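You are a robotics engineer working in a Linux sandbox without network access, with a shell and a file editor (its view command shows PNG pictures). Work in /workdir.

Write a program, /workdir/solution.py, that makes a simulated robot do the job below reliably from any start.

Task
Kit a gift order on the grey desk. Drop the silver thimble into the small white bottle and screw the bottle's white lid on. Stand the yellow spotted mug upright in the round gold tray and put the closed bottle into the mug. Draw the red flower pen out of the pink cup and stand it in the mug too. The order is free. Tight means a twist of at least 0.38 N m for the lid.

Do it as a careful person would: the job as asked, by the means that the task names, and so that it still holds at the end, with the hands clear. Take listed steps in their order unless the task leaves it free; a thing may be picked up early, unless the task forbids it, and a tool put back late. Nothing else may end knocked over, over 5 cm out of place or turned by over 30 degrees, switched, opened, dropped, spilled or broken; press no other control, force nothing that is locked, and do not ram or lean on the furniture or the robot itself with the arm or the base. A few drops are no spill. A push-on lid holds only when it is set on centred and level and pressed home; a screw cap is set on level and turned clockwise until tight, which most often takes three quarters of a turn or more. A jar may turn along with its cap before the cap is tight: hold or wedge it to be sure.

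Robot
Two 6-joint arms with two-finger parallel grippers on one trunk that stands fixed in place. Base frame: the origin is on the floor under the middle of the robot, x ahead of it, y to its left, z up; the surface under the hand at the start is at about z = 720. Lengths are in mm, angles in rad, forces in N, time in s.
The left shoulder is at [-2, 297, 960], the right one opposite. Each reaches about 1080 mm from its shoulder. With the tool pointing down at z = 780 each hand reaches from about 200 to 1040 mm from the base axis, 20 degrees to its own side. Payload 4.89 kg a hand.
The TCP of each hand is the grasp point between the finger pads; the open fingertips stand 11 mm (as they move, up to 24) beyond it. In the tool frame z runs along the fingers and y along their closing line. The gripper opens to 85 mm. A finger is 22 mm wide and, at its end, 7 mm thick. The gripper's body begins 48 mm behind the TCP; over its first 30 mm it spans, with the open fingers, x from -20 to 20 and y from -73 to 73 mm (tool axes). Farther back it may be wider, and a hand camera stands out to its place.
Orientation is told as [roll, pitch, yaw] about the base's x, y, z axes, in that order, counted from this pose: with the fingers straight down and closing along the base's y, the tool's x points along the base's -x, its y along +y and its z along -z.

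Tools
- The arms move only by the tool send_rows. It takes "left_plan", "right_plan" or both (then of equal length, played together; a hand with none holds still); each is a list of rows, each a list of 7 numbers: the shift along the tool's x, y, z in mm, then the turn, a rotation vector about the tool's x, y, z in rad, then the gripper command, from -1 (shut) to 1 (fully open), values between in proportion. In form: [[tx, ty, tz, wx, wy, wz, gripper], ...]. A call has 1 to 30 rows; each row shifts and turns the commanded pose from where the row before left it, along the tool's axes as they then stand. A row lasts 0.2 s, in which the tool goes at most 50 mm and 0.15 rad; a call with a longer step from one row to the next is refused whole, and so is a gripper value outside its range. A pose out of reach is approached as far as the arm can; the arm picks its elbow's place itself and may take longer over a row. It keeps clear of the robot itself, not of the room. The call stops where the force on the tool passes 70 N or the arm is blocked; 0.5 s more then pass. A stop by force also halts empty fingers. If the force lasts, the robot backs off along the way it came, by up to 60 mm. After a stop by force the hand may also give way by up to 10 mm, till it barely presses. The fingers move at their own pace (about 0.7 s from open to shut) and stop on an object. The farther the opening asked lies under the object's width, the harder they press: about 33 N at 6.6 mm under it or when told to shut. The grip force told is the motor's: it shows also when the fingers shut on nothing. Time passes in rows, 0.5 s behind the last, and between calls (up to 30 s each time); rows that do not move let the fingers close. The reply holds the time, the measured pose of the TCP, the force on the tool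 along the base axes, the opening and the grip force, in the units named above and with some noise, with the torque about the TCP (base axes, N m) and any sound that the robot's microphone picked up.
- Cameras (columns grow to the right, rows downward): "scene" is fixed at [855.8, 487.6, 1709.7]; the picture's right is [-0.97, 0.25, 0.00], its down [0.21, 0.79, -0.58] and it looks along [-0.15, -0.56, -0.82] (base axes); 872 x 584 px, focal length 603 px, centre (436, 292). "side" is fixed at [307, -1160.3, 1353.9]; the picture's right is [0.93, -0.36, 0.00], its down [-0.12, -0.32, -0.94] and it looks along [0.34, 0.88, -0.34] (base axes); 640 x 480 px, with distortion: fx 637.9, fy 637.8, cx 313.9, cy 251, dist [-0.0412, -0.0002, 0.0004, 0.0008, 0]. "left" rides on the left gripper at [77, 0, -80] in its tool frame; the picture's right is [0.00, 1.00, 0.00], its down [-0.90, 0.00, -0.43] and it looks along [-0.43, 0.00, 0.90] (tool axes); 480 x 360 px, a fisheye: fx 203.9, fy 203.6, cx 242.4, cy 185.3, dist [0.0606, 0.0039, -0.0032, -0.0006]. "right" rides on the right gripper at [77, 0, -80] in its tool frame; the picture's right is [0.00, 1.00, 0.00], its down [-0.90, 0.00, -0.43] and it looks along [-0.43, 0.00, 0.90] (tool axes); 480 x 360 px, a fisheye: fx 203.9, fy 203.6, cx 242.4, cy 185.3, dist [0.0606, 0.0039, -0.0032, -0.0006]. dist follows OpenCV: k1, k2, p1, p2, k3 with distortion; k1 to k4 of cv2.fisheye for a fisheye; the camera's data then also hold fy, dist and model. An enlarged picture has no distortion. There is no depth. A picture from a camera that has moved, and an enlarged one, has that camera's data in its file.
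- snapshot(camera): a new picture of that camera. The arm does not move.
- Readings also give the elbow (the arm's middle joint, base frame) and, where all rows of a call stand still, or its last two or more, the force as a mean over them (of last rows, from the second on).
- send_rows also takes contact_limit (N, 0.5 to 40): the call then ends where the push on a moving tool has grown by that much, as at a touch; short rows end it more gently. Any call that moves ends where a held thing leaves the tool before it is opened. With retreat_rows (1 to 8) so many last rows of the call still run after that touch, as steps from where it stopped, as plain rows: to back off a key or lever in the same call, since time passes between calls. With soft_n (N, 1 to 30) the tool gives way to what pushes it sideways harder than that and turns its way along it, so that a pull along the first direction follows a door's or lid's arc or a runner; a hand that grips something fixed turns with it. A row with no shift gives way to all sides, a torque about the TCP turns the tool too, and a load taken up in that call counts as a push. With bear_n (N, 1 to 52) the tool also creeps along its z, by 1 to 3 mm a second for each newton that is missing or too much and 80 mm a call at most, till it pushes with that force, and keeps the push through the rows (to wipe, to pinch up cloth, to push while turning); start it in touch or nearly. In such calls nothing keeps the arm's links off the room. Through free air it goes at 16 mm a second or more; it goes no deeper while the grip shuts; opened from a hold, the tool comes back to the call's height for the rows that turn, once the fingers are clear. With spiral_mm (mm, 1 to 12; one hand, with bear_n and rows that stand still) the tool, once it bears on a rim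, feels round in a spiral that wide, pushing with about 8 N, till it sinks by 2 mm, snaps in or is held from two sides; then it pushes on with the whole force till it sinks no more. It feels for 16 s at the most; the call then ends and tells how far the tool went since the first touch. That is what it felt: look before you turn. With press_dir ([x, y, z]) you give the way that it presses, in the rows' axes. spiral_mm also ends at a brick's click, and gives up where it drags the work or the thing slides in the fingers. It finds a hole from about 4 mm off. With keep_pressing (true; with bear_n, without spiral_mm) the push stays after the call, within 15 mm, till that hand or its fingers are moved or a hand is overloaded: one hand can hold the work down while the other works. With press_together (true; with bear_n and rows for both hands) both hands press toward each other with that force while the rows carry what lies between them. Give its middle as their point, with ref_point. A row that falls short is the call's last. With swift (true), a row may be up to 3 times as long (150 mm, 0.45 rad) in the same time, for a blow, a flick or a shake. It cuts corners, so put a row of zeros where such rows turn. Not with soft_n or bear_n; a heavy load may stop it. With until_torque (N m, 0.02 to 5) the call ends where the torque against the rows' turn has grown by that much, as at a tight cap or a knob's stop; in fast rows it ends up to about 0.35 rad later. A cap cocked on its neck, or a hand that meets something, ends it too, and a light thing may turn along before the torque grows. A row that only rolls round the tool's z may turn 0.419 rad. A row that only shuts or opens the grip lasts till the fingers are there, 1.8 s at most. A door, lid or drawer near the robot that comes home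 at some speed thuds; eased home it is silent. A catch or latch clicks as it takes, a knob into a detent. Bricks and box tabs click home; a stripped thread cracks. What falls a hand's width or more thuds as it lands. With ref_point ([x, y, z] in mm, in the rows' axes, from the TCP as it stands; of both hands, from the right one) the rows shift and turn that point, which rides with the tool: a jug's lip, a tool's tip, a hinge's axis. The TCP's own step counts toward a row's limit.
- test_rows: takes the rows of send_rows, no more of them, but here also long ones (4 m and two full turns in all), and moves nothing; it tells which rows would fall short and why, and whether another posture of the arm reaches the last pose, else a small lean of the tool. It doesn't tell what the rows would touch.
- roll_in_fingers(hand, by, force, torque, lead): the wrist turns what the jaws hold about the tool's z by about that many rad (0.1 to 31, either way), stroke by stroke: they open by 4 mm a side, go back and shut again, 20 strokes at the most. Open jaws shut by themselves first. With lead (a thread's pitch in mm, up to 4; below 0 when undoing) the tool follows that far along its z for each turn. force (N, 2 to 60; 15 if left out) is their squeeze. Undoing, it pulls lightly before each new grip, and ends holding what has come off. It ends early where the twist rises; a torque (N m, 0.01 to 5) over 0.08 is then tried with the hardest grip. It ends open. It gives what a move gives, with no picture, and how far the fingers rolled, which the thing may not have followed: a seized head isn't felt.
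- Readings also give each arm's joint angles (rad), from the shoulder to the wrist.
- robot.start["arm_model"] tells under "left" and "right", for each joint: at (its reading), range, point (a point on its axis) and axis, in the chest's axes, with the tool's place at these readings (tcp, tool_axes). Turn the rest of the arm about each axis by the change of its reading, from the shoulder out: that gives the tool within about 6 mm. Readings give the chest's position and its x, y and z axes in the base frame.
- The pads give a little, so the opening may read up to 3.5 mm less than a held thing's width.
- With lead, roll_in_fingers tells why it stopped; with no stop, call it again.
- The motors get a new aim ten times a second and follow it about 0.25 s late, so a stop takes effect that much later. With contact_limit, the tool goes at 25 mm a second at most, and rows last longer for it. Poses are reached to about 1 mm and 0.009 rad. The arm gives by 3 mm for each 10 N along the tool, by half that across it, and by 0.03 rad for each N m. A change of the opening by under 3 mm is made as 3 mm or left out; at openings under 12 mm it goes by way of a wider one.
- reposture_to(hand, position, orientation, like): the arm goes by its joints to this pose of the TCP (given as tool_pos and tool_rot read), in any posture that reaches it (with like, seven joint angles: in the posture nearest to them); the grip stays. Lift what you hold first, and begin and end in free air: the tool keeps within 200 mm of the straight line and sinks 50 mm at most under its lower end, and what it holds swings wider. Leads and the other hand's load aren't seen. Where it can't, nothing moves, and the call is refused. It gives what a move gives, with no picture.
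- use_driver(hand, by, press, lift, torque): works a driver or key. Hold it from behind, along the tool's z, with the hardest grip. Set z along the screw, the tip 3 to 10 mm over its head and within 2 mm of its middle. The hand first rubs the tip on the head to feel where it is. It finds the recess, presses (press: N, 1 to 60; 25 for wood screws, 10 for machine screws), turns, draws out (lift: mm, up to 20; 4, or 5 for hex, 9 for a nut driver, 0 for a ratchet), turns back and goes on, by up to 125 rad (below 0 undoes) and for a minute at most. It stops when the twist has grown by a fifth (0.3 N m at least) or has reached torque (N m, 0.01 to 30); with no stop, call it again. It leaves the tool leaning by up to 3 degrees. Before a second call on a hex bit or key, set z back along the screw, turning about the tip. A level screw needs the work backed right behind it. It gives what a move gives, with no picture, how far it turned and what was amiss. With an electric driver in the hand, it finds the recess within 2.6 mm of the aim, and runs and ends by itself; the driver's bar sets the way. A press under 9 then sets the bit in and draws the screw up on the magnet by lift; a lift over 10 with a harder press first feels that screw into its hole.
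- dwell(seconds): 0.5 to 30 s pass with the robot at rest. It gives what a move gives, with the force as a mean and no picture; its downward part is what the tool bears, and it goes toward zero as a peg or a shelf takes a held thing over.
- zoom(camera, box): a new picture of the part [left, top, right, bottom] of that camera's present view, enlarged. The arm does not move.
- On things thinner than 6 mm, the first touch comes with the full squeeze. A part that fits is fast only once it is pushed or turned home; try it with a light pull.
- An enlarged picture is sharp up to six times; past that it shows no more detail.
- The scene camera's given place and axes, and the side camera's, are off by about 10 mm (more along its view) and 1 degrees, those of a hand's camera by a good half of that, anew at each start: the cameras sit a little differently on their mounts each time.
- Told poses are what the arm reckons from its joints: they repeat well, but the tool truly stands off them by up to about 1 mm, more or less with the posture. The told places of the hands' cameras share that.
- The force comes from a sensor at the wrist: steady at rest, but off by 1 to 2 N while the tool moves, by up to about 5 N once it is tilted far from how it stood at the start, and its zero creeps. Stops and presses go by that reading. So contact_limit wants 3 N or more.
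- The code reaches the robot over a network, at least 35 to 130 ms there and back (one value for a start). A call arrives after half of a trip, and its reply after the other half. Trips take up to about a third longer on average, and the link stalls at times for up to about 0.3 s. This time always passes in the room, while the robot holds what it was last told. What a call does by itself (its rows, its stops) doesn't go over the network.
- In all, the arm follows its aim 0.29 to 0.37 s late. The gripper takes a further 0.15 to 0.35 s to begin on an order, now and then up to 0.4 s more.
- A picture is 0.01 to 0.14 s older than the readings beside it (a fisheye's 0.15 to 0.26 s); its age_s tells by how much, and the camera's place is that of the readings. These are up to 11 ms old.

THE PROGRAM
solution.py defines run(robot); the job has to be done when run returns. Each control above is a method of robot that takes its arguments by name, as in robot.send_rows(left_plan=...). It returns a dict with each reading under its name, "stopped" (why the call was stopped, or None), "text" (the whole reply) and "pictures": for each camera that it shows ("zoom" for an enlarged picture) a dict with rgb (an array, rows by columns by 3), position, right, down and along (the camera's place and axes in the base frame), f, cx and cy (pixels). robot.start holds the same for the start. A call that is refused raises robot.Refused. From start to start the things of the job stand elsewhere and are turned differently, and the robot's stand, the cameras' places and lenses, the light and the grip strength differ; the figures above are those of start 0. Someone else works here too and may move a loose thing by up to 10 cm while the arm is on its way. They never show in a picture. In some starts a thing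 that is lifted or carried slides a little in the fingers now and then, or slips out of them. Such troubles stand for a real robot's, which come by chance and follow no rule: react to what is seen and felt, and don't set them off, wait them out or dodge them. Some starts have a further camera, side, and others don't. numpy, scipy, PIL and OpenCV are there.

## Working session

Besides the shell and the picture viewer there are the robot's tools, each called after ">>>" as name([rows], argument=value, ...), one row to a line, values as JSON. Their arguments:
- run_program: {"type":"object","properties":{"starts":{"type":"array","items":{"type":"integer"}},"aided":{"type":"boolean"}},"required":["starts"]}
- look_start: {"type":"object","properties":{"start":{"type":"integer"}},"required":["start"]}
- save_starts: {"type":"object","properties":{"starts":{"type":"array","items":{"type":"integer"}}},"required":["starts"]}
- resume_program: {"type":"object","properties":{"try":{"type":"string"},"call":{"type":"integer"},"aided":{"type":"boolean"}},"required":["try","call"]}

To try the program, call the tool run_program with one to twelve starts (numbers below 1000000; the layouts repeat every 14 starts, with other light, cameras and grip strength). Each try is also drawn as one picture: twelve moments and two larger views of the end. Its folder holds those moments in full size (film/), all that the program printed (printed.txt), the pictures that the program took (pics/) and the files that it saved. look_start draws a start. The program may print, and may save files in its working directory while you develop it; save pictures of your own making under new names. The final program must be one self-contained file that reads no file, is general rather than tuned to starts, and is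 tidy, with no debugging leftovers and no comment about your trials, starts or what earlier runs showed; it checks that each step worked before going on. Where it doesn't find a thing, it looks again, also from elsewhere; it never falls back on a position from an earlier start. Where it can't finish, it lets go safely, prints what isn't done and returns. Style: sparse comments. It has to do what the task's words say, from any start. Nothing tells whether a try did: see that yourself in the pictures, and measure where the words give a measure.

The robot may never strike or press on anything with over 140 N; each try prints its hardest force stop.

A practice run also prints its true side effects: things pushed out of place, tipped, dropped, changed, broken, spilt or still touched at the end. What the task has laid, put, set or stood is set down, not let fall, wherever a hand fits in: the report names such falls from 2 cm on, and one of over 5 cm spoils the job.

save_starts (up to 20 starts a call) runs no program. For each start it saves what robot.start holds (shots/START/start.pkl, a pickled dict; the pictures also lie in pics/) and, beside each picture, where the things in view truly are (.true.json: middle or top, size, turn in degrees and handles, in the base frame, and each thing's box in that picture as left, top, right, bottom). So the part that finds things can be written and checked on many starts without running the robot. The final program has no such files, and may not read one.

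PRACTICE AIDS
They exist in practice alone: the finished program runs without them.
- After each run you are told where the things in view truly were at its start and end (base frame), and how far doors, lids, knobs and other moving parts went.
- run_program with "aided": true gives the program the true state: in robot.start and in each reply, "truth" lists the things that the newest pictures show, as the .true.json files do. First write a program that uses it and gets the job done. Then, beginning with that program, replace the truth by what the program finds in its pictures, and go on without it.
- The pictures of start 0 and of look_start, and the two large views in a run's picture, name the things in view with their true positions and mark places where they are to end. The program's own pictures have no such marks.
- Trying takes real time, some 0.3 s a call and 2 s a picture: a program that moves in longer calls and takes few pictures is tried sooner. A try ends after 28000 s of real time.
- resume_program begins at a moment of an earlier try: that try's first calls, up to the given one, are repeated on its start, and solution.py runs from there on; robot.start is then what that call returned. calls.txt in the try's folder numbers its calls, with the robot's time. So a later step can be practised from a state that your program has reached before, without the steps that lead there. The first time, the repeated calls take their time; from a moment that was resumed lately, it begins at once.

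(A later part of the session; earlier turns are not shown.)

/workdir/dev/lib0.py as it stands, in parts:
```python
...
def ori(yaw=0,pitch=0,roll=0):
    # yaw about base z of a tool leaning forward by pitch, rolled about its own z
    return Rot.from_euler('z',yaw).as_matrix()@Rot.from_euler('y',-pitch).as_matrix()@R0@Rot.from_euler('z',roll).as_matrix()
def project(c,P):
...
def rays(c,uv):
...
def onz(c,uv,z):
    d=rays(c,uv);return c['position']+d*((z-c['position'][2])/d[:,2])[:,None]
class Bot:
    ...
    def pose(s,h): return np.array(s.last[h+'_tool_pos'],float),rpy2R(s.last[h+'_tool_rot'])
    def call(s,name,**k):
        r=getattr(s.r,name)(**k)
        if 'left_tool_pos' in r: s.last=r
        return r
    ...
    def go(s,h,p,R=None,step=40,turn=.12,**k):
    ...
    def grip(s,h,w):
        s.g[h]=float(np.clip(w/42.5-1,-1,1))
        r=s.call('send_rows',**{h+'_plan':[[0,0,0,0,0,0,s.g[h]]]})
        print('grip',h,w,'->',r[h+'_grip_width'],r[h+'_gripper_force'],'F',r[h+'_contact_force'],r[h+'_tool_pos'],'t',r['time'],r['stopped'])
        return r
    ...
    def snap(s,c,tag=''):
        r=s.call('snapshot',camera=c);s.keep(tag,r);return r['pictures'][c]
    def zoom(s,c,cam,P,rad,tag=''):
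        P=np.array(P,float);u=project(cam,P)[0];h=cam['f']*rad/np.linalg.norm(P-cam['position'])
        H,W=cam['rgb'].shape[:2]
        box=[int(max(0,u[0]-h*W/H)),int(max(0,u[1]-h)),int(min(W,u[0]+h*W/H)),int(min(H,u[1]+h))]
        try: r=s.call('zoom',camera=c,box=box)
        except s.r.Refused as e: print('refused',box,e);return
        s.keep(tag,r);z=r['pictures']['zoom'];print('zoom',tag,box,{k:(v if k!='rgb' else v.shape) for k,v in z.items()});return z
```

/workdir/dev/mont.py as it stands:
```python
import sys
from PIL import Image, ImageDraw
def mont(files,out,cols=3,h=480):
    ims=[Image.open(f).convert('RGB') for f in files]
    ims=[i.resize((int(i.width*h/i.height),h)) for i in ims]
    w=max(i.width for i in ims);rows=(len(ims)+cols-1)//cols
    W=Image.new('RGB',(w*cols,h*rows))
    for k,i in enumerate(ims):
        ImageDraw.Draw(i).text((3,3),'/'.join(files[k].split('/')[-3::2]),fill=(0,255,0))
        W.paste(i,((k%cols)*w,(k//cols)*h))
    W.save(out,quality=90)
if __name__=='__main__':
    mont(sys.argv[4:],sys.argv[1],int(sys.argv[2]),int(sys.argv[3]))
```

>>> resume_program(try="004_start0", call=38, aided=true)

```text
start 0: the program ran to its end; ended at 97 s after 31 calls; force stops 0; side effects: calcium bottle is still touched; calcium bottle/cap is still touched; picture: runs/005_start0/film.png
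truly, at the start (base frame, mm): thimble middle [581.0, -145.0, 751.0], turned -90.0 degrees; calcium bottle middle [673.0, -156.0, 775.0], turned 147.0 degrees; mug middle [931.0, -223.0, 795.0], turned -45.0 degrees; coin dish middle [988.0, 181.0, 752.0], turned 110.0 degrees; flower pen middle [909.0, -423.0, 830.0], turned -22.0 degrees; scanner lid middle [612.0, -601.0, 880.0], turned to -0.0 degrees (shut 0.0, open 65.0); printer ink door middle [491.0, -533.0, 813.0], turned to -0.0 degrees (shut 0.0, open 85.0); ink cartridge middle [523.0, -565.0, 804.0], turned -135.0 degrees; memo pad middle [802.0, -307.0, 758.0], turned -33.0 degrees; memo pad middle [799.0, -304.0, 746.0], turned -45.0 degrees; printer middle [583.0, -625.0, 854.0], turned -135.0 degrees
truly, at the end (base frame, mm): calcium bottle middle [673.0, -156.0, 775.0], turned 156.0 degrees; mug middle [931.0, -223.0, 795.0], turned -45.0 degrees; coin dish middle [988.0, 181.0, 752.0], turned 110.0 degrees; flower pen middle [909.0, -423.0, 830.0], turned -22.0 degrees; lid middle [673.0, -156.0, 807.0], turned 43.0 degrees; memo pad middle [799.0, -304.0, 746.0], turned -45.0 degrees; memo pad middle [802.0, -307.0, 758.0], turned -33.0 degrees; top desk drawer middle [775.0, -193.0, 442.0], slid to 0.0 (shut 0.0, open 336.0); pen cup middle [938.0, -428.0, 795.0], turned -45.0 degrees; small pail middle [1032.0, -311.0, 817.0], turned -75.0 degrees; monitor power key middle [1080.0, -81.0, 758.0], slid to -0.0 (shut 0.0, open 2.0); printer ink door middle [491.0, -533.0, 813.0], turned to -0.0 degrees (shut 0.0, open 85.0); ink cartridge middle [523.0, -565.0, 804.0], turned -135.0 degrees
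truly, parts that move: scanner lid turns from 0 (shut) to 65 (open) degrees: -0 at the start, -0 to -0 on the way, -0 at the end; printer ink door turns from 0 (shut) to 85 (open) degrees: -0 at the start, -0 to -0 on the way, -0 at the end; top desk drawer slides from 0 (shut) to 336 (open) mm: 0 at the start, 0 to 0 on the way, 0 at the end; monitor power key slides from 0 (shut) to 2 (open) mm: -0 at the start, -0 to -0 on the way, -0 at the end; keyboard tray slides from 0 (shut) to 250 (open) mm: 0 at the start, 0 to 0 on the way, 0 at the end
  823.] err [-0.5 -1.2 -2.6] [-0.009  0.002 -0.007] None F [0.5, -0.5, -0.1] T [0.01, 0.04, 0.0] w 47.2 t 80.2 []
grip right 0 -> 37.2 32.3 F [1.3, 1.6, -0.1] [672.8, -155.9, 820.7] t 82.2 None
turn3 None p [672.8, -155.9, 820.3] [-0.003, 0.002, -0.791] F [-0.6, 0.8, 6.5] T [-0.07, 0.13, 0.04] LF [0.8, -0.4, -2.5] LT [-0.33, -0.15, -0.25] w 37.2 37.2 t 84.8 [] []
turn3 stopped in row 7 (right hand): the torque grew by the amount asked; the commanded pose is now the measured one p [672.9, -156.2, 820.0] [-0.005, 0.002, -1.131] F [0.4, 0.5, 0.9] T [0.03, 0.01, -0.02] LF [0.4, 0.6, -1.9] LT [-0.3, -0.13, -0.12] w 37.2 37.2 t 87.3 [] []
[('thimble', [674.0, -154.0, 755.0], -84.0, 0), ('calcium bottle', [673.0, -156.0, 775.0], 157.0, 0), ('lid', [673.0, -156.0, 807.0], 45.0, 0)]
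dwell None p [672.9, -156.2, 820.0] [-0.005, 0.002, -1.131] F [0.2, 0.3, 0.2] T [0.0, 0.02, -0.05] LF [0.9, 0.7, -2.5] LT [-0.3, -0.13, -0.1] w 37.2 37.2 t 88.9 [] []
more None p [672.9, -156.2, 820.0] [-0.005, 0.002, -1.138] F [0.3, -0.4, -0.2] T [0.03, 0.03, 0.08] LF [0.8, 1.1, -2.6] LT [-0.33, -0.15, -0.23] w 37.2 37.2 t 90.2 [] ['chest axes: [[1.0, 0.0, 0.0], [0.0, 1.0, 0.0], [0.0, 0.0, 1.0]]']
more None p [672.9, -156.2, 820.0] [-0.005, 0.002, -1.142] F [0.0, -0.4, -0.1] T [0.03, 0.0, 0.19] LF [0.8, 1.0, -2.4] LT [-0.32, -0.14, -0.31] w 37.2 37.2 t 91.5 [] ['chest axes: [[1.0, 0.0, 0.0], [0.0, 1.0, 0.0], [0.0, 0.0, 1.0]]']
more None p [672.9, -156.2, 820.0] [-0.005, 0.002, -1.148] F [0.1, -0.5, 0.2] T [0.03, 0.02, 0.35] LF [1.0, 1.6, -2.5] LT [-0.34, -0.13, -0.52] w 37.2 37.2 t 92.8 [] ['chest axes: [[1.0, 0.0, 0.0], [0.0, 1.0, 0.0], [0.0, 0.0, 1.0]]']
more None p [672.9, -156.2, 820.0] [-0.005, 0.002, -1.152] F [0.1, -0.4, -0.2] T [0.01, 0.04, 0.46] LF [1.1, 1.2, -2.4] LT [-0.33, -0.11, -0.61] w 37.2 37.2 t 94.1 [] ['chest axes: [[1.0, 0.0, 0.0], [0.0, 1.0, 0.0], [0.0, 0.0, 1.0]]']
more None p [672.8, -156.2, 820.0] [-0.005, 0.0, -1.161] F [0.2, -0.5, -0.2] T [0.01, 0.06, 0.58] LF [0.9, 1.4, -2.5] LT [-0.34, -0.14, -0.71] w 37.2 37.2 t 95.4 [] ['chest axes: [[1.0, 0.0, 0.0], [0.0, 1.0, 0.0], [0.0, 0.0, 1.0]]']
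more None p [672.8, -156.2, 819.9] [-0.005, 0.0, -1.171] F [0.3, -0.4, -0.1] T [0.03, 0.04, 0.59] LF [1.2, 1.3, -1.9] LT [-0.29, -0.08, -0.74] w 37.2 37.2 t 96.7 [] ['chest axes: [[1.0, 0.0, 0.0], [0.0, 1.0, 0.0], [0.0, 0.0, 1.0]]']
[('thimble', [674.0, -155.0, 755.0], -86.0, 0), ('calcium bottle', [673.0, -156.0, 775.0], 156.0, 0), ('lid', [673.0, -156.0, 807.0], 43.0, 0)]
```

```bash
cd /workdir/runs/005_start0; cut -c1-260 printed.txt | head -40
```

```text
bear None p [672.8, -155.4, 829.6] [0.004, -0.001, -0.183] F [-0.7, 0.3, 4.0] T [-0.08, 0.14, 0.03] LF [2.1, 0.9, -2.2] LT [-0.27, -0.15, -0.11] w 37.2 37.2 t 47.2 [] ['chest axes: [[1.0, 0.0, 0.0001], [0.0, 1.0, 0.0], [-0.0001, 0.0, 1.0]]']
turn0 None p [672.9, -155.3, 829.2] [0.002, 0.0, -0.782] F [-1.5, 0.6, 6.2] T [-0.09, 0.1, 0.05] LF [2.6, 0.8, -2.3] LT [-0.32, -0.09, -0.21] w 37.2 37.2 t 49.9 [] []
turn0 None p [672.9, -155.4, 828.9] [0.002, 0.003, -1.383] F [-0.2, 2.2, 3.9] T [0.02, 0.07, 0.05] LF [2.3, 0.1, -2.1] LT [-0.21, -0.12, -0.2] w 37.2 37.2 t 52.6 [] []
[('thimble', [674.0, -154.0, 755.0], -84.0, 0), ('calcium bottle', [673.0, -156.0, 775.0], 158.0, 0), ('lid', [673.0, -156.0, 809.0], -124.0, 0)]
grip right 47 -> 47.2 0.0 F [0.0, -0.3, -0.3] [672.9, -155.4, 828.9] t 54.4 None
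go right [ 673.  -156.   828.9] err [ 0.1 -0.6 -2.5] [ 0.001 -0.003 -0.002] None F [0.4, 0.0, -0.2] T [0.0, 0.06, 0.0] w 47.2 t 56.9 []
grip right 0 -> 37.6 32.7 F [1.1, 2.6, 0.5] [673.2, -156.2, 826.7] t 58.9 None
turn1 None p [673.2, -156.1, 826.3] [0.004, -0.003, -0.785] F [-1.1, 1.3, 4.9] T [0.0, 0.04, 0.04] LF [0.8, -1.4, -2.4] LT [-0.31, -0.1, -0.2] w 37.6 37.2 t 61.6 [] []
turn1 None p [673.1, -156.1, 825.9] [0.004, -0.003, -1.391] F [-1.4, 1.0, 7.1] T [0.04, 0.06, 0.04] LF [1.1, -0.6, -2.4] LT [-0.36, -0.12, -0.2] w 37.6 37.2 t 64.2 [] []
[('thimble', [674.0, -154.0, 755.0], -84.0, 0), ('calcium bottle', [673.0, -156.0, 775.0], 158.0, 0), ('lid', [673.0, -156.0, 808.0], 167.0, 0)]
grip right 47 -> 47.7 0.1 F [0.4, -0.2, 0.1] [673.0, -156.2, 825.9] t 66.1 None
go right [ 673.  -156.   825.9] err [-0.2 -0.7 -2.5] [0.003 0.004 0.002] None F [0.2, -0.1, 0.1] T [0.03, 0.03, 0.01] w 47.7 t 68.6 []
grip right 0 -> 37.2 32.1 F [0.7, 1.2, 0.1] [672.9, -155.8, 823.8] t 70.6 None
turn2 None p [672.8, -155.9, 823.4] [0.005, 0.004, -0.78] F [-0.2, 2.7, 6.5] T [0.0, 0.15, 0.05] LF [0.8, -0.7, -2.9] LT [-0.36, -0.19, -0.23] w 37.2 37.2 t 73.2 [] []
turn2 None p [672.9, -156.2, 823.0] [0.005, 0.005, -1.379] F [-0.3, 2.5, 4.2] T [0.05, 0.08, 0.05] LF [1.7, -0.7, -2.2] LT [-0.27, -0.09, -0.26] w 37.2 37.2 t 76.0 [] []
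[('thimble', [674.0, -154.0, 755.0], -84.0, 0), ('calcium bottle', [673.0, -156.0, 775.0], 158.0, 0), ('lid', [673.0, -156.0, 808.0], 99.0, 0)]
grip right 47 -> 46.8 0.0 F [0.8, -0.6, 0.3] [673.1, -156.2, 823.0] t 77.7 None
go right [ 673. -156.  823.] err [-0.5 -1.2 -2.6] [-0.009  0.002 -0.007] None F [0.5, -0.5, -0.1] T [0.01, 0.04, 0.0] w 47.2 t 80.2 []
grip right 0 -> 37.2 32.3 F [1.3, 1.6, -0.1] [672.8, -155.9, 820.7] t 82.2 None
turn3 None p [672.8, -155.9, 820.3] [-0.003, 0.002, -0.791] F [-0.6, 0.8, 6.5] T [-0.07, 0.13, 0.04] LF [0.8, -0.4, -2.5] LT [-0.33, -0.15, -0.25] w 37.2 37.2 t 84.8 [] []
turn3 stopped in row 7 (right hand): the torque grew by the amount asked; the commanded pose is now the measured one p [672.9, -156.2, 820.0] [-0.005, 0.002, -1.131] F [0.4, 0.5, 0.9] T [0.03, 0.01, -0.02] LF [0.4, 0.6, -1.9] LT [-0.3, -0.13, -0.12] w 37.2 37.
[('thimble', [674.0, -154.0, 755.0], -84.0, 0), ('calcium bottle', [673.0, -156.0, 775.0], 157.0, 0), ('lid', [673.0, -156.0, 807.0], 45.0, 0)]
dwell None p [672.9, -156.2, 820.0] [-0.005, 0.002, -1.131] F [0.2, 0.3, 0.2] T [0.0, 0.02, -0.05] LF [0.9, 0.7, -2.5] LT [-0.3, -0.13, -0.1] w 37.2 37.2 t 88.9 [] []
more None p [672.9, -156.2, 820.0] [-0.005, 0.002, -1.138] F [0.3, -0.4, -0.2] T [0.03, 0.03, 0.08] LF [0.8, 1.1, -2.6] LT [-0.33, -0.15, -0.23] w 37.2 37.2 t 90.2 [] ['chest axes: [[1.0, 0.0, 0.0], [0.0, 1.0, 0.0], [0.0, 0.0, 1.0]]']
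more None p [672.9, -156.2, 820.0] [-0.005, 0.002, -1.142] F [0.0, -0.4, -0.1] T [0.03, 0.0, 0.19] LF [0.8, 1.0, -2.4] LT [-0.32, -0.14, -0.31] w 37.2 37.2 t 91.5 [] ['chest axes: [[1.0, 0.0, 0.0], [0.0, 1.0, 0.0], [0.0, 0.0, 1.0]]']
more None p [672.9, -156.2, 820.0] [-0.005, 0.002, -1.148] F [0.1, -0.5, 0.2] T [0.03, 0.02, 0.35] LF [1.0, 1.6, -2.5] LT [-0.34, -0.13, -0.52] w 37.2 37.2 t 92.8 [] ['chest axes: [[1.0, 0.0, 0.0], [0.0, 1.0, 0.0], [0.0, 0.0, 1.0]]']
more None p [672.9, -156.2, 820.0] [-0.005, 0.002, -1.152] F [0.1, -0.4, -0.2] T [0.01, 0.04, 0.46] LF [1.1, 1.2, -2.4] LT [-0.33, -0.11, -0.61] w 37.2 37.2 t 94.1 [] ['chest axes: [[1.0, 0.0, 0.0], [0.0, 1.0, 0.0], [0.0, 0.0, 1.0]]']
more None p [672.8, -156.2, 820.0] [-0.005, 0.0, -1.161] F [0.2, -0.5, -0.2] T [0.01, 0.06, 0.58] LF [0.9, 1.4, -2.5] LT [-0.34, -0.14, -0.71] w 37.2 37.2 t 95.4 [] ['chest axes: [[1.0, 0.0, 0.0], [0.0, 1.0, 0.0], [0.0, 0.0, 1.0]]']
more None p [672.8, -156.2, 819.9] [-0.005, 0.0, -1.171] F [0.3, -0.4, -0.1] T [0.03, 0.04, 0.59] LF [1.2, 1.3, -1.9] LT [-0.29, -0.08, -0.74] w 37.2 37.2 t 96.7 [] ['chest axes: [[1.0, 0.0, 0.0], [0.0, 1.0, 0.0], [0.0, 0.0, 1.0]]']
[('thimble', [674.0, -155.0, 755.0], -86.0, 0), ('calcium bottle', [673.0, -156.0, 775.0], 156.0, 0), ('lid', [673.0, -156.0, 807.0], 43.0, 0)]
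```

```bash
cd /workdir/dev; cat > big.py <<'E'
import sys,cv2,numpy as np
f,out=sys.argv[1:3];x0,y0,x1,y1,S=map(int,sys.argv[3:8])
im=cv2.imread(f)[y0:y1,x0:x1];im=cv2.resize(im,None,fx=S,fy=S,interpolation=cv2.INTER_CUBIC);im=(255*(im/255.)**.7).astype(np.uint8)
for t in range(x0//20*20+20,x1,20):
    x=int((t-x0+.5)*S);im[:,x]=im[:,x]*.6+np.array([0,102,0]);cv2.putText(im,str(t),(x,10),0,.35,(0,255,0))
for t in range(y0//20*20+20,y1,20):
    y=int((t-y0+.5)*S);im[y]=im[y]*.6+np.array([0,102,0]);cv2.putText(im,str(t),(0,y),0,.35,(0,255,0))
cv2.imwrite(out,im)
E
python3 big.py ../runs/003_start0/pics/023_right.png /tmp/a.png 100 60 440 360 3; python3 big.py ../runs/003_start0/pics/034_side.png /tmp/b.png 340 90 640 440 3; python3 - <<'E'
import cv2,numpy as np
a=cv2.imread('/tmp/a.png');b=cv2.imread('/tmp/b.png');a=cv2.copyMakeBorder(a,0,b.shape[0]-a.shape[0],0,0,0);cv2.imwrite('/tmp/c.jpg',np.hstack([a,b]))
E
```

```text
(no output)
```

View /tmp/c.jpg

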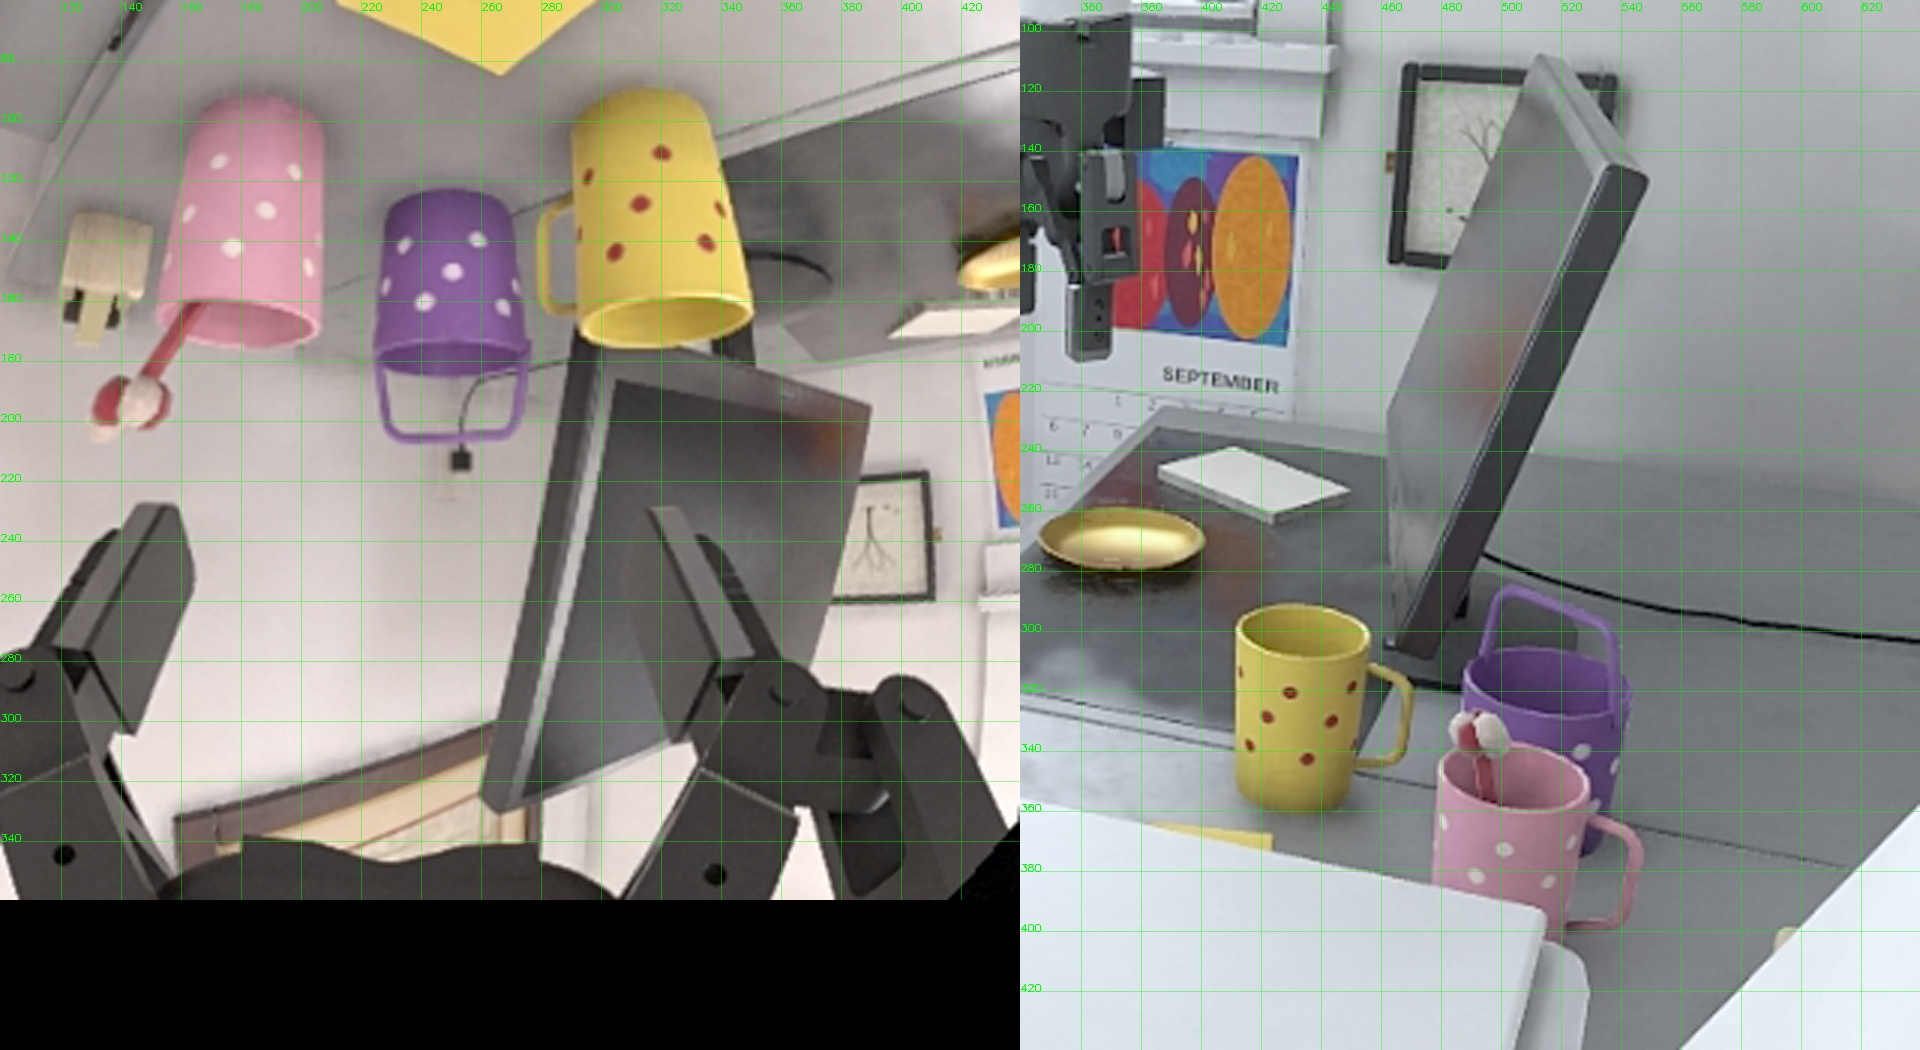

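```bash
cd /workdir/dev; cat > tri.py <<'E'
from lib0 import *
import json
def cam(f):
    d=json.load(open(f));return {k:(np.array(v) if isinstance(v,list) else v) for k,v in d.items()}
def tri(obs):
    A=np.zeros((3,3));b=np.zeros(3)
    for c,u in obs:
        d=rays(c,u)[0];M=np.eye(3)-np.outer(d,d);A+=M;b+=M@c['position']
    P=np.linalg.solve(A,b)
    return np.round(P),[np.round(project(c,P)[0]-u,1) for c,u in obs]
if __name__=='__main__':
    d='../runs/003_start0/pics/'
    r,s,sc=cam(d+'023_right.json'),cam(d+'034_side.json'),cam(d+'000_scene.json')
    print('mon top near',tri([(r,(270,329)),(s,(534,145)),(sc,(166,129))]))
    print('mon bot near',tri([(s,(463,305)),(sc,(275,275))]))
    print('mon bot far',tri([(r,(390,195)),(s,(462,228)),(sc,(107,543))]))
    print('flower',tri([(r,(143,194)),(s,(493,334)),(sc,(311,159)),(cam(d+'026_right.json'),(214,204))]))
    print('pail handle',tri([(r,(250,205)),(s,(518,294))]))
    print('printer corner',tri([(s,(512,392)),(sc,(331,117))]), onz(sc,[(435,163),(331,117),(435,214)],885))
    print('desk',onz(sc,[(549,304),(489,411),(290,185),(288,313),(452,393)],740).round())
E
python3 tri.py
```

```text
mon top near (array([1056., -273., 1144.]), [array([0.9, 2. ]), array([-0.1,  3.1]), array([-2.1, -0.9])])
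mon bot near (array([ 973., -221.,  836.]), [array([-0.7,  0.2]), array([-0.7, -0.3])])
mon bot far (array([1241.,  184.,  837.]), [array([0.9, 0.3]), array([1.3, 0.5]), array([ 0.6, -0.2])])
flower (array([ 870., -443.,  898.]), [array([ 2.2, -0.3]), array([-3. ,  1.9]), array([-2.9, -1.8]), array([-1.2,  0.4])])
pail handle (array([1023., -315.,  890.]), [array([0.2, 0.3]), array([0.1, 0.3])])
printer corner (array([ 811., -571.,  886.]), [array([-3.1,  1.1]), array([-1.9, -1. ])]) [[ 630.66067796 -377.73299715  885.        ]
 [ 807.23532976 -568.61689287  885.        ]
 [ 664.96617049 -246.54122734  885.        ]]
desk [[ 477.  -92.  740.]
 [ 657.   92.  740.]
 [ 925. -544.  740.]
 [ 970. -199.  740.]
 [ 710.   43.  740.]]
```

```bash
cd /workdir/dev && tail -3 ../runs/005_start0/calls.txt && cat > e5.py <<'E'
def truth(b,names=('thimble','calcium bottle','lid','mug','flower pen','coin dish')):
    r=b.call('snapshot',camera='side')
    T=r['truth']['things'] if isinstance(r['truth'],dict) else r['truth']
    print([ (t['name'],t['centre'],t.get('yaw'),t.get('tilt')) for t in T if t['name'] in names])
    return r['pictures']['side']
def show(r,tag):
    print(tag,r['stopped'],'p',r['right_tool_pos'],r['right_tool_rot'],'F',r['right_contact_force'],'T',r['right_ft_torque'],'LF',r['left_contact_force'],'LT',r['left_ft_torque'],'w',r['right_grip_width'],r['left_grip_width'],'t',r['time'])
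def run(robot):
    b=Bot(robot);b.g={'left':-1.,'right':-1.}
    B=np.array([673,-156.]);hd=np.radians(-45)
    for k in range(6):
        r=b.call('send_rows',right_plan=[[0,0,0,0,0,.03,-1]]+[[0,0,0,0,0,0,-1]]*2);show(r,'more')
    sd=truth(b)
    b.grip('right',50);b.go('right',[*B,950])
    b.grip('left',65)
    p,R=b.pose('left');b.go('left',p-R[:,2]*70);b.go('left',[480,150,1000],ori(-.3,.4))
    M=np.array([919.7,-211.7]);S=np.array([770,-75.])
    R=ori(np.pi/2)
    b.grip('right',26)
    b.go('right',[M[0]-40,M[1],950],R)
    b.go('right',[M[0]-40,M[1],848],R,step=10,contact_limit=6)
    b.grip('right',0)
    show(b.call('dwell',seconds=.5),'held')
    b.go('right',[M[0]-50,M[1]+5,862],R,step=5)
    show(b.call('dwell',seconds=.5),'lifted')
    truth(b);b.zoom('side',sd,[*M,850],110,'mug held');b.snap('right')
    b.go('right',[S[0]-40,S[1],862],R,step=25)
    b.go('right',[S[0]-40,S[1],840],R,step=3,contact_limit=4)
    b.grip('right',26)
    b.go('right',[S[0]-40,S[1],930],R)
    truth(b)
    R=ori(0)
    b.grip('right',60)
    b.go('right',[*B,930],R)
    b.go('right',[*B,814.5-7+22.5],R,step=20)
    b.grip('right',0)
    b.go('right',[*B,955],R,step=25)
    b.go('right',[S[0]+4,S[1],955],R,step=25)
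    b.snap('right')
    b.go('right',[S[0]+4,S[1],880],R,step=15)
    b.go('right',[S[0]+4,S[1],830],R,step=4,contact_limit=4)
    truth(b);b.zoom('side',sd,[*S,850],80,'bottle in');b.snap('right')
    b.grip('right',43)
    b.go('right',[S[0]+4,S[1],950],R,step=15)
    b.go('right',[S[0]+77,S[1],930],R)
    c=b.snap('right');b.zoom('right',c,[*S,850],55,'in mug');truth(b)
    b.grip('right',85)
    for p,R in (([830,-380,960],ori(-.7,.7)),([800,-440,980],ori(.1,.5)),([900,-370,960],ori(-1.3,.6))):
        b.go('right',p,R)
        c=b.snap('right','pen');b.zoom('right',c,[895,-430,860],70,'pen')
E
cat lib0.py e5.py > ../solution.py
```

```text
67 96.7 s send_rows
68 96.8 s snapshot
69 96.8 s snapshot
```

>>> resume_program(try="005_start0", call=67, aided=true)

```text
start 0: the program ran to its end; ended at 177 s after 55 calls; force stops 0; side effects: calcium bottle/cap is still touched; desk mug is still touched; picture: runs/006_start0/film.png
truly, at the start (base frame, mm): thimble middle [581.0, -145.0, 751.0], turned -90.0 degrees; calcium bottle middle [673.0, -156.0, 775.0], turned 147.0 degrees; mug middle [931.0, -223.0, 795.0], turned -45.0 degrees; coin dish middle [988.0, 181.0, 752.0], turned 110.0 degrees; flower pen middle [909.0, -423.0, 830.0], turned -22.0 degrees; scanner lid middle [612.0, -601.0, 880.0], turned to -0.0 degrees (shut 0.0, open 65.0); printer ink door middle [491.0, -533.0, 813.0], turned to -0.0 degrees (shut 0.0, open 85.0); ink cartridge middle [523.0, -565.0, 804.0], turned -135.0 degrees; memo pad middle [802.0, -307.0, 758.0], turned -33.0 degrees; memo pad middle [799.0, -304.0, 746.0], turned -45.0 degrees; printer middle [583.0, -625.0, 854.0], turned -135.0 degrees
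truly, at the end (base frame, mm): calcium bottle middle [907.0, -399.0, 925.0], turned 75.0 degrees; mug middle [900.0, -411.0, 916.0], turned -127.0 degrees; coin dish middle [988.0, 181.0, 752.0], turned 110.0 degrees; flower pen middle [963.0, -442.0, 829.0], turned -24.0 degrees; lid middle [903.0, -381.0, 951.0], turned -36.0 degrees; pen cup middle [976.0, -436.0, 795.0], turned -57.0 degrees; small pail middle [1032.0, -311.0, 817.0], turned -75.0 degrees; memo pad middle [802.0, -307.0, 758.0], turned -33.0 degrees; memo pad middle [799.0, -304.0, 746.0], turned -45.0 degrees; tape dispenser middle [1068.0, -586.0, 776.0], turned -35.0 degrees; scanner lid middle [612.0, -601.0, 880.0], turned to -0.0 degrees (shut 0.0, open 65.0); monitor power key middle [1080.0, -81.0, 758.0], slid to -0.0 (shut 0.0, open 2.0); monitor middle [1160.0, -45.0, 947.0], turned -123.0 degrees; printer middle [583.0, -625.0, 854.0], turned -135.0 degrees
truly, parts that move: scanner lid turns from 0 (shut) to 65 (open) degrees: -0 at the start, -0 to -0 on the way, -0 at the end; printer ink door turns from 0 (shut) to 85 (open) degrees: -0 at the start, -0 to -0 on the way, -0 at the end; top desk drawer slides from 0 (shut) to 336 (open) mm: 0 at the start, 0 to 0 on the way, 0 at the end; monitor power key slides from 0 (shut) to 2 (open) mm: -0 at the start, -0 to -0 on the way, -0 at the end
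bottle in [282, 245, 389, 325] {'position': array([  307. , -1160.3,  1353.9]), 'right': array([ 0.9339, -0.3575,  0.    ]), 'down': array([-0.1225, -0.32  , -0.9395]), 'along': array([ 0.3359,  0.8774, -0.3426]), 'f': 3811.0, 'cx': 190.9, 'cy': 36.7, 'age_s': 0.104, 'rgb': (480, 640, 3)}
grip right 43 -> 39.3 0.1 F [-0.6, 1.0, -0.2] [774.5, -75.5, 861.8] t 158.7 None
go right [774. -75. 950.] err [-0.3  0.3 -0.1] [-0.003 -0.005 -0.001] None F [0.3, 0.0, -2.9] T [0.03, 0.04, 0.02] w 39.3 t 160.6 []
go right [847. -75. 930.] err [-0.8  0.   0. ] [ 0.007  0.002 -0.   ] None F [-0.1, 0.3, -2.8] T [-0.05, -0.05, 0.01] w 39.3 t 161.7 []
zoom in mug [147, 23, 335, 164] {'position': array([ 769.9,  -75.5, 1008.7]), 'right': array([9.0e-04, 1.0e+00, 7.7e-03]), 'down': array([ 0.9036, -0.0041,  0.4285]), 'along': array([ 0.4285,  0.0066, -0.9036]), 'f': 396.9, 'cx': 244.1, 'cy': 468.6, 'age_s': 0.186, 'rgb': (480, 480, 3)}
[('calcium bottle', [846.0, -75.0, 875.0], 156.0, 1), ('mug', [848.0, -86.0, 863.0], -46.0, 1), ('coin dish', [988.0, 181.0, 752.0], 110.0, 0), ('flower pen', [909.0, -423.0, 830.0], -22.0, 29), ('lid', [846.0, -75.0, 907.0], 34.0, 1)]
grip right 85 -> 41.6 0.1 F [0.2, -0.3, -2.0] [846.7, -75.4, 929.5] t 167.6 None
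go right [ 830 -380  960] err [1.3 0.3 1.1] [-0.     0.003  0.004] None F [-1.5, 2.0, -2.6] T [-0.15, -0.14, -0.06] w 42.0 t 171.5 []
zoom pen [158, 99, 330, 228] {'position': array([ 747.4, -309.1,  973.2]), 'right': array([ 0.6427,  0.7661, -0.002 ]), 'down': array([ 0.3196, -0.2659,  0.9094]), 'along': array([ 0.6962, -0.5852, -0.4158]), 'f': 512.9, 'cx': 234.8, 'cy': 303.2, 'age_s': 0.19, 'rgb': (480, 480, 3)}
go right [ 800 -440  980] err [-0.4  0.3  0.5] [-0.003  0.005  0.002] None F [-0.6, 0.8, -2.0] T [-0.11, 0.01, -0.08] w 42.4 t 173.9 []
zoom pen [167, 123, 317, 236] {'position': array([ 695.4, -450. , 1014.1]), 'right': array([-0.1001,  0.995 , -0.0016]), 'down': array([0.5866, 0.0603, 0.8077]), 'along': array([ 0.8037,  0.0799, -0.5897]), 'f': 611.3, 'cx': 241.3, 'cy': 259.2, 'age_s': 0.194, 'rgb': (480, 480, 3)}
go right [ 900 -370  960] err [-1.3  1.1  9.1] [-0.016 -0.009 -0.013] None F [-8.7, 2.5, 12.9] T [-0.41, 0.05, -0.06] w 43.3 t 177.2 []
zoom pen [132, 87, 312, 222] {'position': array([ 871.5, -264.1,  989.1]), 'right': array([0.9665, 0.2568, 0.0022]), 'down': array([ 0.1231, -0.4707,  0.8737]), 'along': array([ 0.2253, -0.8441, -0.4866]), 'f': 474.5, 'cx': 300.6, 'cy': 327.0, 'age_s': 0.178, 'rgb': (480, 480, 3)}
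```

```bash
cd /workdir/runs/006_start0; grep -v ^zoom printed.txt | cut -c1-330 | head -42; cd pics; ls *.png | tr '\n' ' ';  python3 ../../../dev/mont.py /tmp/b.jpg 3 400 $(ls *zoom.png *right.png | sort | tail -n 13 | head -6)
```

```text
more None p [673.1, -155.9, 819.9] [-0.005, 0.0, -1.196] F [-0.3, -0.5, -0.3] T [0.04, -0.02, 0.62] LF [1.0, 0.8, -2.1] LT [-0.27, -0.08, -0.73] w 37.2 37.2 t 98.0
more None p [673.0, -155.9, 819.9] [-0.005, 0.0, -1.229] F [0.0, -0.4, 0.0] T [0.03, 0.03, 0.65] LF [1.2, 1.2, -2.3] LT [-0.32, -0.08, -0.82] w 37.2 37.2 t 99.3
more None p [672.9, -155.8, 819.9] [-0.005, 0.0, -1.255] F [0.4, -0.2, -0.4] T [-0.01, 0.08, 0.7] LF [1.0, 1.2, -2.4] LT [-0.33, -0.09, -0.85] w 37.2 37.2 t 100.6
more None p [672.9, -155.8, 819.9] [-0.005, 0.0, -1.286] F [0.3, -0.5, 0.0] T [0.04, 0.06, 0.71] LF [1.1, 0.9, -2.2] LT [-0.28, -0.06, -0.85] w 37.2 37.2 t 101.9
more None p [672.9, -155.8, 819.9] [-0.005, -0.002, -1.312] F [-0.3, -0.1, -0.3] T [-0.02, -0.03, 0.71] LF [1.3, 1.0, -2.2] LT [-0.28, -0.05, -0.86] w 37.2 37.2 t 103.2
more None p [672.8, -155.8, 819.9] [-0.005, -0.002, -1.345] F [0.0, -0.4, 0.1] T [0.0, 0.0, 0.72] LF [1.2, 1.1, -2.1] LT [-0.29, -0.07, -0.86] w 37.2 37.2 t 104.5
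[('calcium bottle', [673.0, -156.0, 775.0], 155.0, 0), ('mug', [931.0, -223.0, 795.0], -45.0, 0), ('coin dish', [988.0, 181.0, 752.0], 110.0, 0), ('flower pen', [909.0, -423.0, 830.0], -22.0, 29), ('lid', [673.0, -156.0, 807.0], 33.0, 0)]
grip right 50 -> 50.4 0.1 F [1.7, 0.4, 0.8] [673.6, -156.1, 820.1] t 105.8 None
go right [ 673. -156.  950.] err [-0.7  0.1  0. ] [0. 0. 0.] None F [0.1, 0.1, -0.2] T [-0.03, 0.03, 0.0] w 50.4 t 107.4 []
grip left 65 -> 65.5 0.1 F [1.3, 1.0, -1.8] [667.3, -151.2, 772.3] t 108.9 None
go left [ 627.2 -110.1  812.3] err [-0.2  0.  -0.4] [-0.001 -0.001  0.   ] None F [1.4, 0.6, -3.1] T [-0.31, -0.15, -0.16] w 65.5 t 110.0 []
go left [ 480  150 1000] err [-0.4 -0.5  0.8] [ 0.002 -0.001  0.001] None F [0.8, -0.1, -2.2] T [-0.01, 0.0, 0.0] w 65.5 t 112.7 []
grip right 26 -> 26.5 0.1 F [0.2, 0.0, -0.2] [672.2, -156.2, 950.0] t 114.2 None
go right [ 879.7 -211.7  950. ] err [ 0.7 -1.3 -0.7] [ 0.005  0.002 -0.005] None F [-0.2, -0.3, 0.0] T [0.03, -0.04, 0.02] w 26.5 t 119.8 []
go right [ 879.7 -211.7  848. ] err [0.  0.1 0.4] [-0.004 -0.004  0.   ] None F [0.5, 0.2, 0.2] T [-0.04, 0.08, 0.01] w 26.5 t 124.6 []
grip right 0 -> 7.6 32.9 F [0.9, 0.1, 2.5] [879.7, -211.5, 849.2] t 126.3 None
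held None p [879.6, -211.4, 849.3] [-0.014, 0.004, 1.571] F [0.9, -0.2, 1.9] T [-0.04, -0.36, -0.01] LF [0.4, -0.1, -1.8] LT [-0.02, -0.05, 0.01] w 7.6 65.5 t 127.4
go right [ 869.7 -206.7  862. ] err [-0.5  0.1 -0.8] [-0.     0.009  0.   ] None F [0.2, -0.2, -1.9] T [0.03, 0.09, -0.01] w 7.6 t 128.9 []
lifted None p [869.4, -206.8, 861.3] [0.009, 0.0, 1.571] F [0.3, -0.2, -2.0] T [0.03, 0.1, 0.0] LF [0.2, 0.0, -1.7] LT [-0.02, -0.06, -0.01] w 7.6 65.5 t 129.9
[('calcium bottle', [673.0, -156.0, 775.0], 156.0, 0), ('mug', [916.0, -218.0, 806.0], -45.0, 3), ('coin dish', [988.0, 181.0, 752.0], 110.0, 0), ('flower pen', [909.0, -423.0, 830.0], -22.0, 29), ('lid', [673.0, -156.0, 807.0], 34.0, 0)]
go right [730. -75. 862.] err [0.6 0.9 0.7] [-0.     0.007  0.   ] None F [0.1, -0.4, -1.9] T [0.08, 0.06, 0.0] w 7.6 t 132.7 []
go right [730. -75. 840.] err [ 0.5  0.4 11.6] [-0.002  0.002  0.   ] stopped in row 6 (right hand): the force on the tool changed by as much as was asked; the commanded pose now lies on the row's line, as far along as the tool got F [0.2, 0.0, -0.8] T [-0.02, 0.08, 0.02] w 7.6 t 134.4 []
grip right 26 -> 26.0 0.1 F [0.7, -0.1, 0.1] [730.5, -74.6, 851.7] t 135.7 None
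go right [730. -75. 930.] err [-0.5 -0.5  0. ] [ 0.007 -0.002  0.   ] None F [0.2, 0.0, -0.2] T [0.0, 0.02, 0.0] w 26.0 t 136.8 []
[('calcium bottle', [673.0, -156.0, 775.0], 156.0, 0), ('mug', [775.0, -86.0, 795.0], -45.0, 0), ('coin dish', [988.0, 181.0, 752.0], 110.0, 0), ('flower pen', [909.0, -423.0, 830.0], -22.0, 29), ('lid', [673.0, -156.0, 807.0], 34.0, 0)]
grip right 60 -> 60.1 0.0 F [0.2, -0.1, -0.2] [729.6, -75.3, 930.1] t 138.4 None
go right [ 673. -156.  930.] err [-0.3 -0.4 -0.3] [-0.003 -0.005 -0.005] None F [0.4, 0.6, -0.4] T [-0.07, 0.07, 0.0] w 60.1 t 141.9 []
go right [ 673. -156.  830.] err [-0.1  0.2 -0.1] [-0.002  0.005  0.005] None F [0.1, 0.1, 0.3] T [-0.02, 0.0, 0.02] w 60.1 t 143.6 []
grip right 0 -> 37.6 33.1 F [0.2, -0.3, 0.1] [672.9, -155.9, 830.0] t 145.1 None
go right [ 673. -156.  955.] err [-0.2  0.1  0. ] [-0.002  0.002 -0.002] None F [0.2, 0.1, -1.5] T [-0.03, 0.02, -0.01] w 37.6 t 147.0 []
go right [774. -75. 955.] err [-1.1  0.3  0.7] [ 0.002 -0.005 -0.002] None F [0.1, 0.0, -0.9] T [0.01, 0.01, 0.01] w 37.6 t 148.9 []
go right [774. -75. 880.] err [ 0.9 -0.3 -0.5] [0.005 0.003 0.007] None F [0.2, -0.1, -1.2] T [0.01, 0.02, 0.02] w 37.6 t 150.8 []
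go right [774. -75. 830.] err [ 0.7  0.4 31.1] [-0.002  0.005 -0.002] stopped in row 7 (right hand): the force on the tool changed by as much as was asked; the commanded pose now lies on the row's line, as far along as the tool got F [-0.1, 0.5, -1.4] T [-0.04, 0.02, 0.0] w 37.6 t 152.8 []
[('calcium bottle', [775.0, -75.0, 806.0], 156.0, 0), ('mug', [775.0, -86.0, 795.0], -45.0, 0), ('coin dish', [988.0, 181.0, 752.0], 110.0, 0), ('flower pen', [909.0, -423.0, 830.0], -22.0, 29), ('lid', [775.0, -75.0, 838.0], 34.0, 0)]
grip right 43 -> 39.3 0.1 F [-0.6, 1.0, -0.2] [774.5, -75.5, 861.8] t 158.7 None
go right [774. -75. 950.] err [-0.3  0.3 -0.1] [-0.003 -0.005 -0.001] None F [0.3, 0.0, -2.9] T [0.03, 0.04, 0.02] w 39.3 t 160.6 []
go right [847. -75. 930.] err [-0.8  0.   0. ] [ 0.007  0.002 -0.   ] None F [-0.1, 0.3, -2.8] T [-0.05, -0.05, 0.01] w 39.3 t 161.7 []
[('calcium bottle', [846.0, -75.0, 875.0], 156.0, 1), ('mug', [848.0, -86.0, 863.0], -46.0, 1), ('coin dish', [988.0, 181.0, 752.0], 110.0, 0), ('flower pen', [909.0, -423.0, 830.0], -22.0, 29), ('lid', [846.0, -75.0, 907.0], 34.0, 1)]
grip right 85 -> 41.6 0.1 F [0.2, -0.3, -2.0] [846.7, -75.4, 929.5] t 167.6 None
go right [ 830 -380  960] err [1.3 0.3 1.1] [-0.     0.003  0.004] None F [-1.5, 2.0, -2.6] T [-0.15, -0.14, -0.06] w 42.0 t 171.5 []
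go right [ 800 -440  980] err [-0.4  0.3  0.5] [-0.003  0.005  0.002] None F [-0.6, 0.8, -2.0] T [-0.11, 0.01, -0.08] w 42.4 t 173.9 []
go right [ 900 -370  960] err [-1.3  1.1  9.1] [-0.016 -0.009 -0.013] None F [-8.7, 2.5, 12.9] T [-0.41, 0.05, -0.06] w 43.3 t 177.2 []
095_side.png 111_side.png 112_zoom.png 113_right.png 119_side.png 127_right.png 131_side.png 132_zoom.png 133_right.png 138_right.png 139_zoom.png 140_side.png 144_right.png 145_zoom.png 147_right.png 148_zoom.png 150_right.png 151_zoom.png 
```

View /tmp/b.jpg

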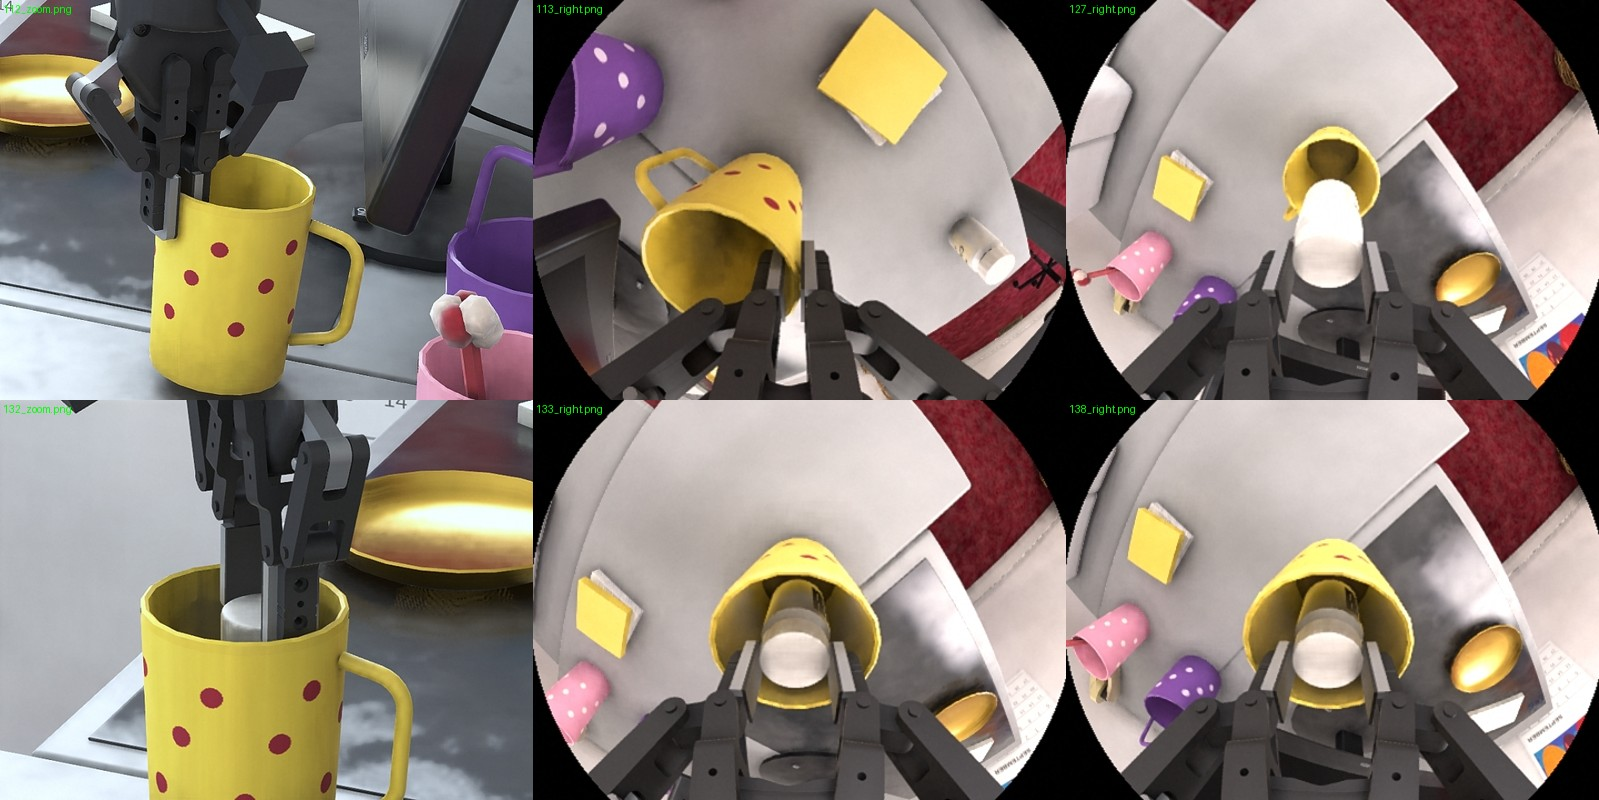

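```bash
cd /workdir/dev && sed -n 88,108p ../runs/006_start0/calls.txt && cat > util.py <<'E'
def truth(b,names=('thimble','calcium bottle','lid','mug','flower pen','coin dish'),cam='side'):
    r=b.call('snapshot',camera=cam)
    T=r['truth']['things'] if isinstance(r['truth'],dict) else r['truth']
    print([ (t['name'],t['centre'],t.get('yaw'),t.get('tilt')) for t in T if t['name'] in names])
    return r['pictures'][cam]
def show(r,tag):
    print(tag,r['stopped'],'p',r['right_tool_pos'],r['right_tool_rot'],'F',r['right_contact_force'],'T',r['right_ft_torque'],'LF',r['left_contact_force'],'LT',r['left_ft_torque'],'w',r['right_grip_width'],r['left_grip_width'],'t',r['time'],[l for l in r['text'].split('\n') if not l.startswith(('left','right','time','chest'))])
E
cat > e6.py <<'E'
def run(robot):
    b=Bot(robot);b.g={'left':-1.,'right':-1.}
    for k in range(3):
        r=b.call('send_rows',right_plan=[[0,0,0,0,0,.08,-1]]+[[0,0,0,0,0,0,-1]]*2);show(r,'more')
    truth(b)
    p=b.pose('right')[0]
    b.grip('right',47);b.go('right',p,ori(-.2));b.grip('right',0)
    for k in range(8):
        r=b.call('send_rows',right_plan=[[0,0,0,0,0,.07,-1]]*2+[[0,0,0,0,0,0,-1]]*2);show(r,'more')
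        if k%2:truth(b,('lid','calcium bottle'))
    for k in range(8):
        r=b.call('send_rows',right_plan=[[0,0,0,0,0,-.02,-1]]*2+[[0,0,0,0,0,0,-1]]*2);show(r,'back')
    truth(b,('lid','calcium bottle'))
E
cat lib0.py util.py e6.py > ../solution.py
```

```text
88 130.1 s zoom
89 130.1 s snapshot
90 132.7 s send_rows
91 134.4 s send_rows
92 135.7 s send_rows
93 136.8 s send_rows
94 136.9 s snapshot
95 138.4 s send_rows
96 141.9 s send_rows
97 143.6 s send_rows
98 145.1 s send_rows
99 147.0 s send_rows
100 148.9 s send_rows
101 148.9 s snapshot
102 150.8 s send_rows
103 152.8 s send_rows
104 152.8 s snapshot
105 152.9 s zoom
106 153.0 s snapshot
107 158.7 s send_rows
108 160.6 s send_rows
```

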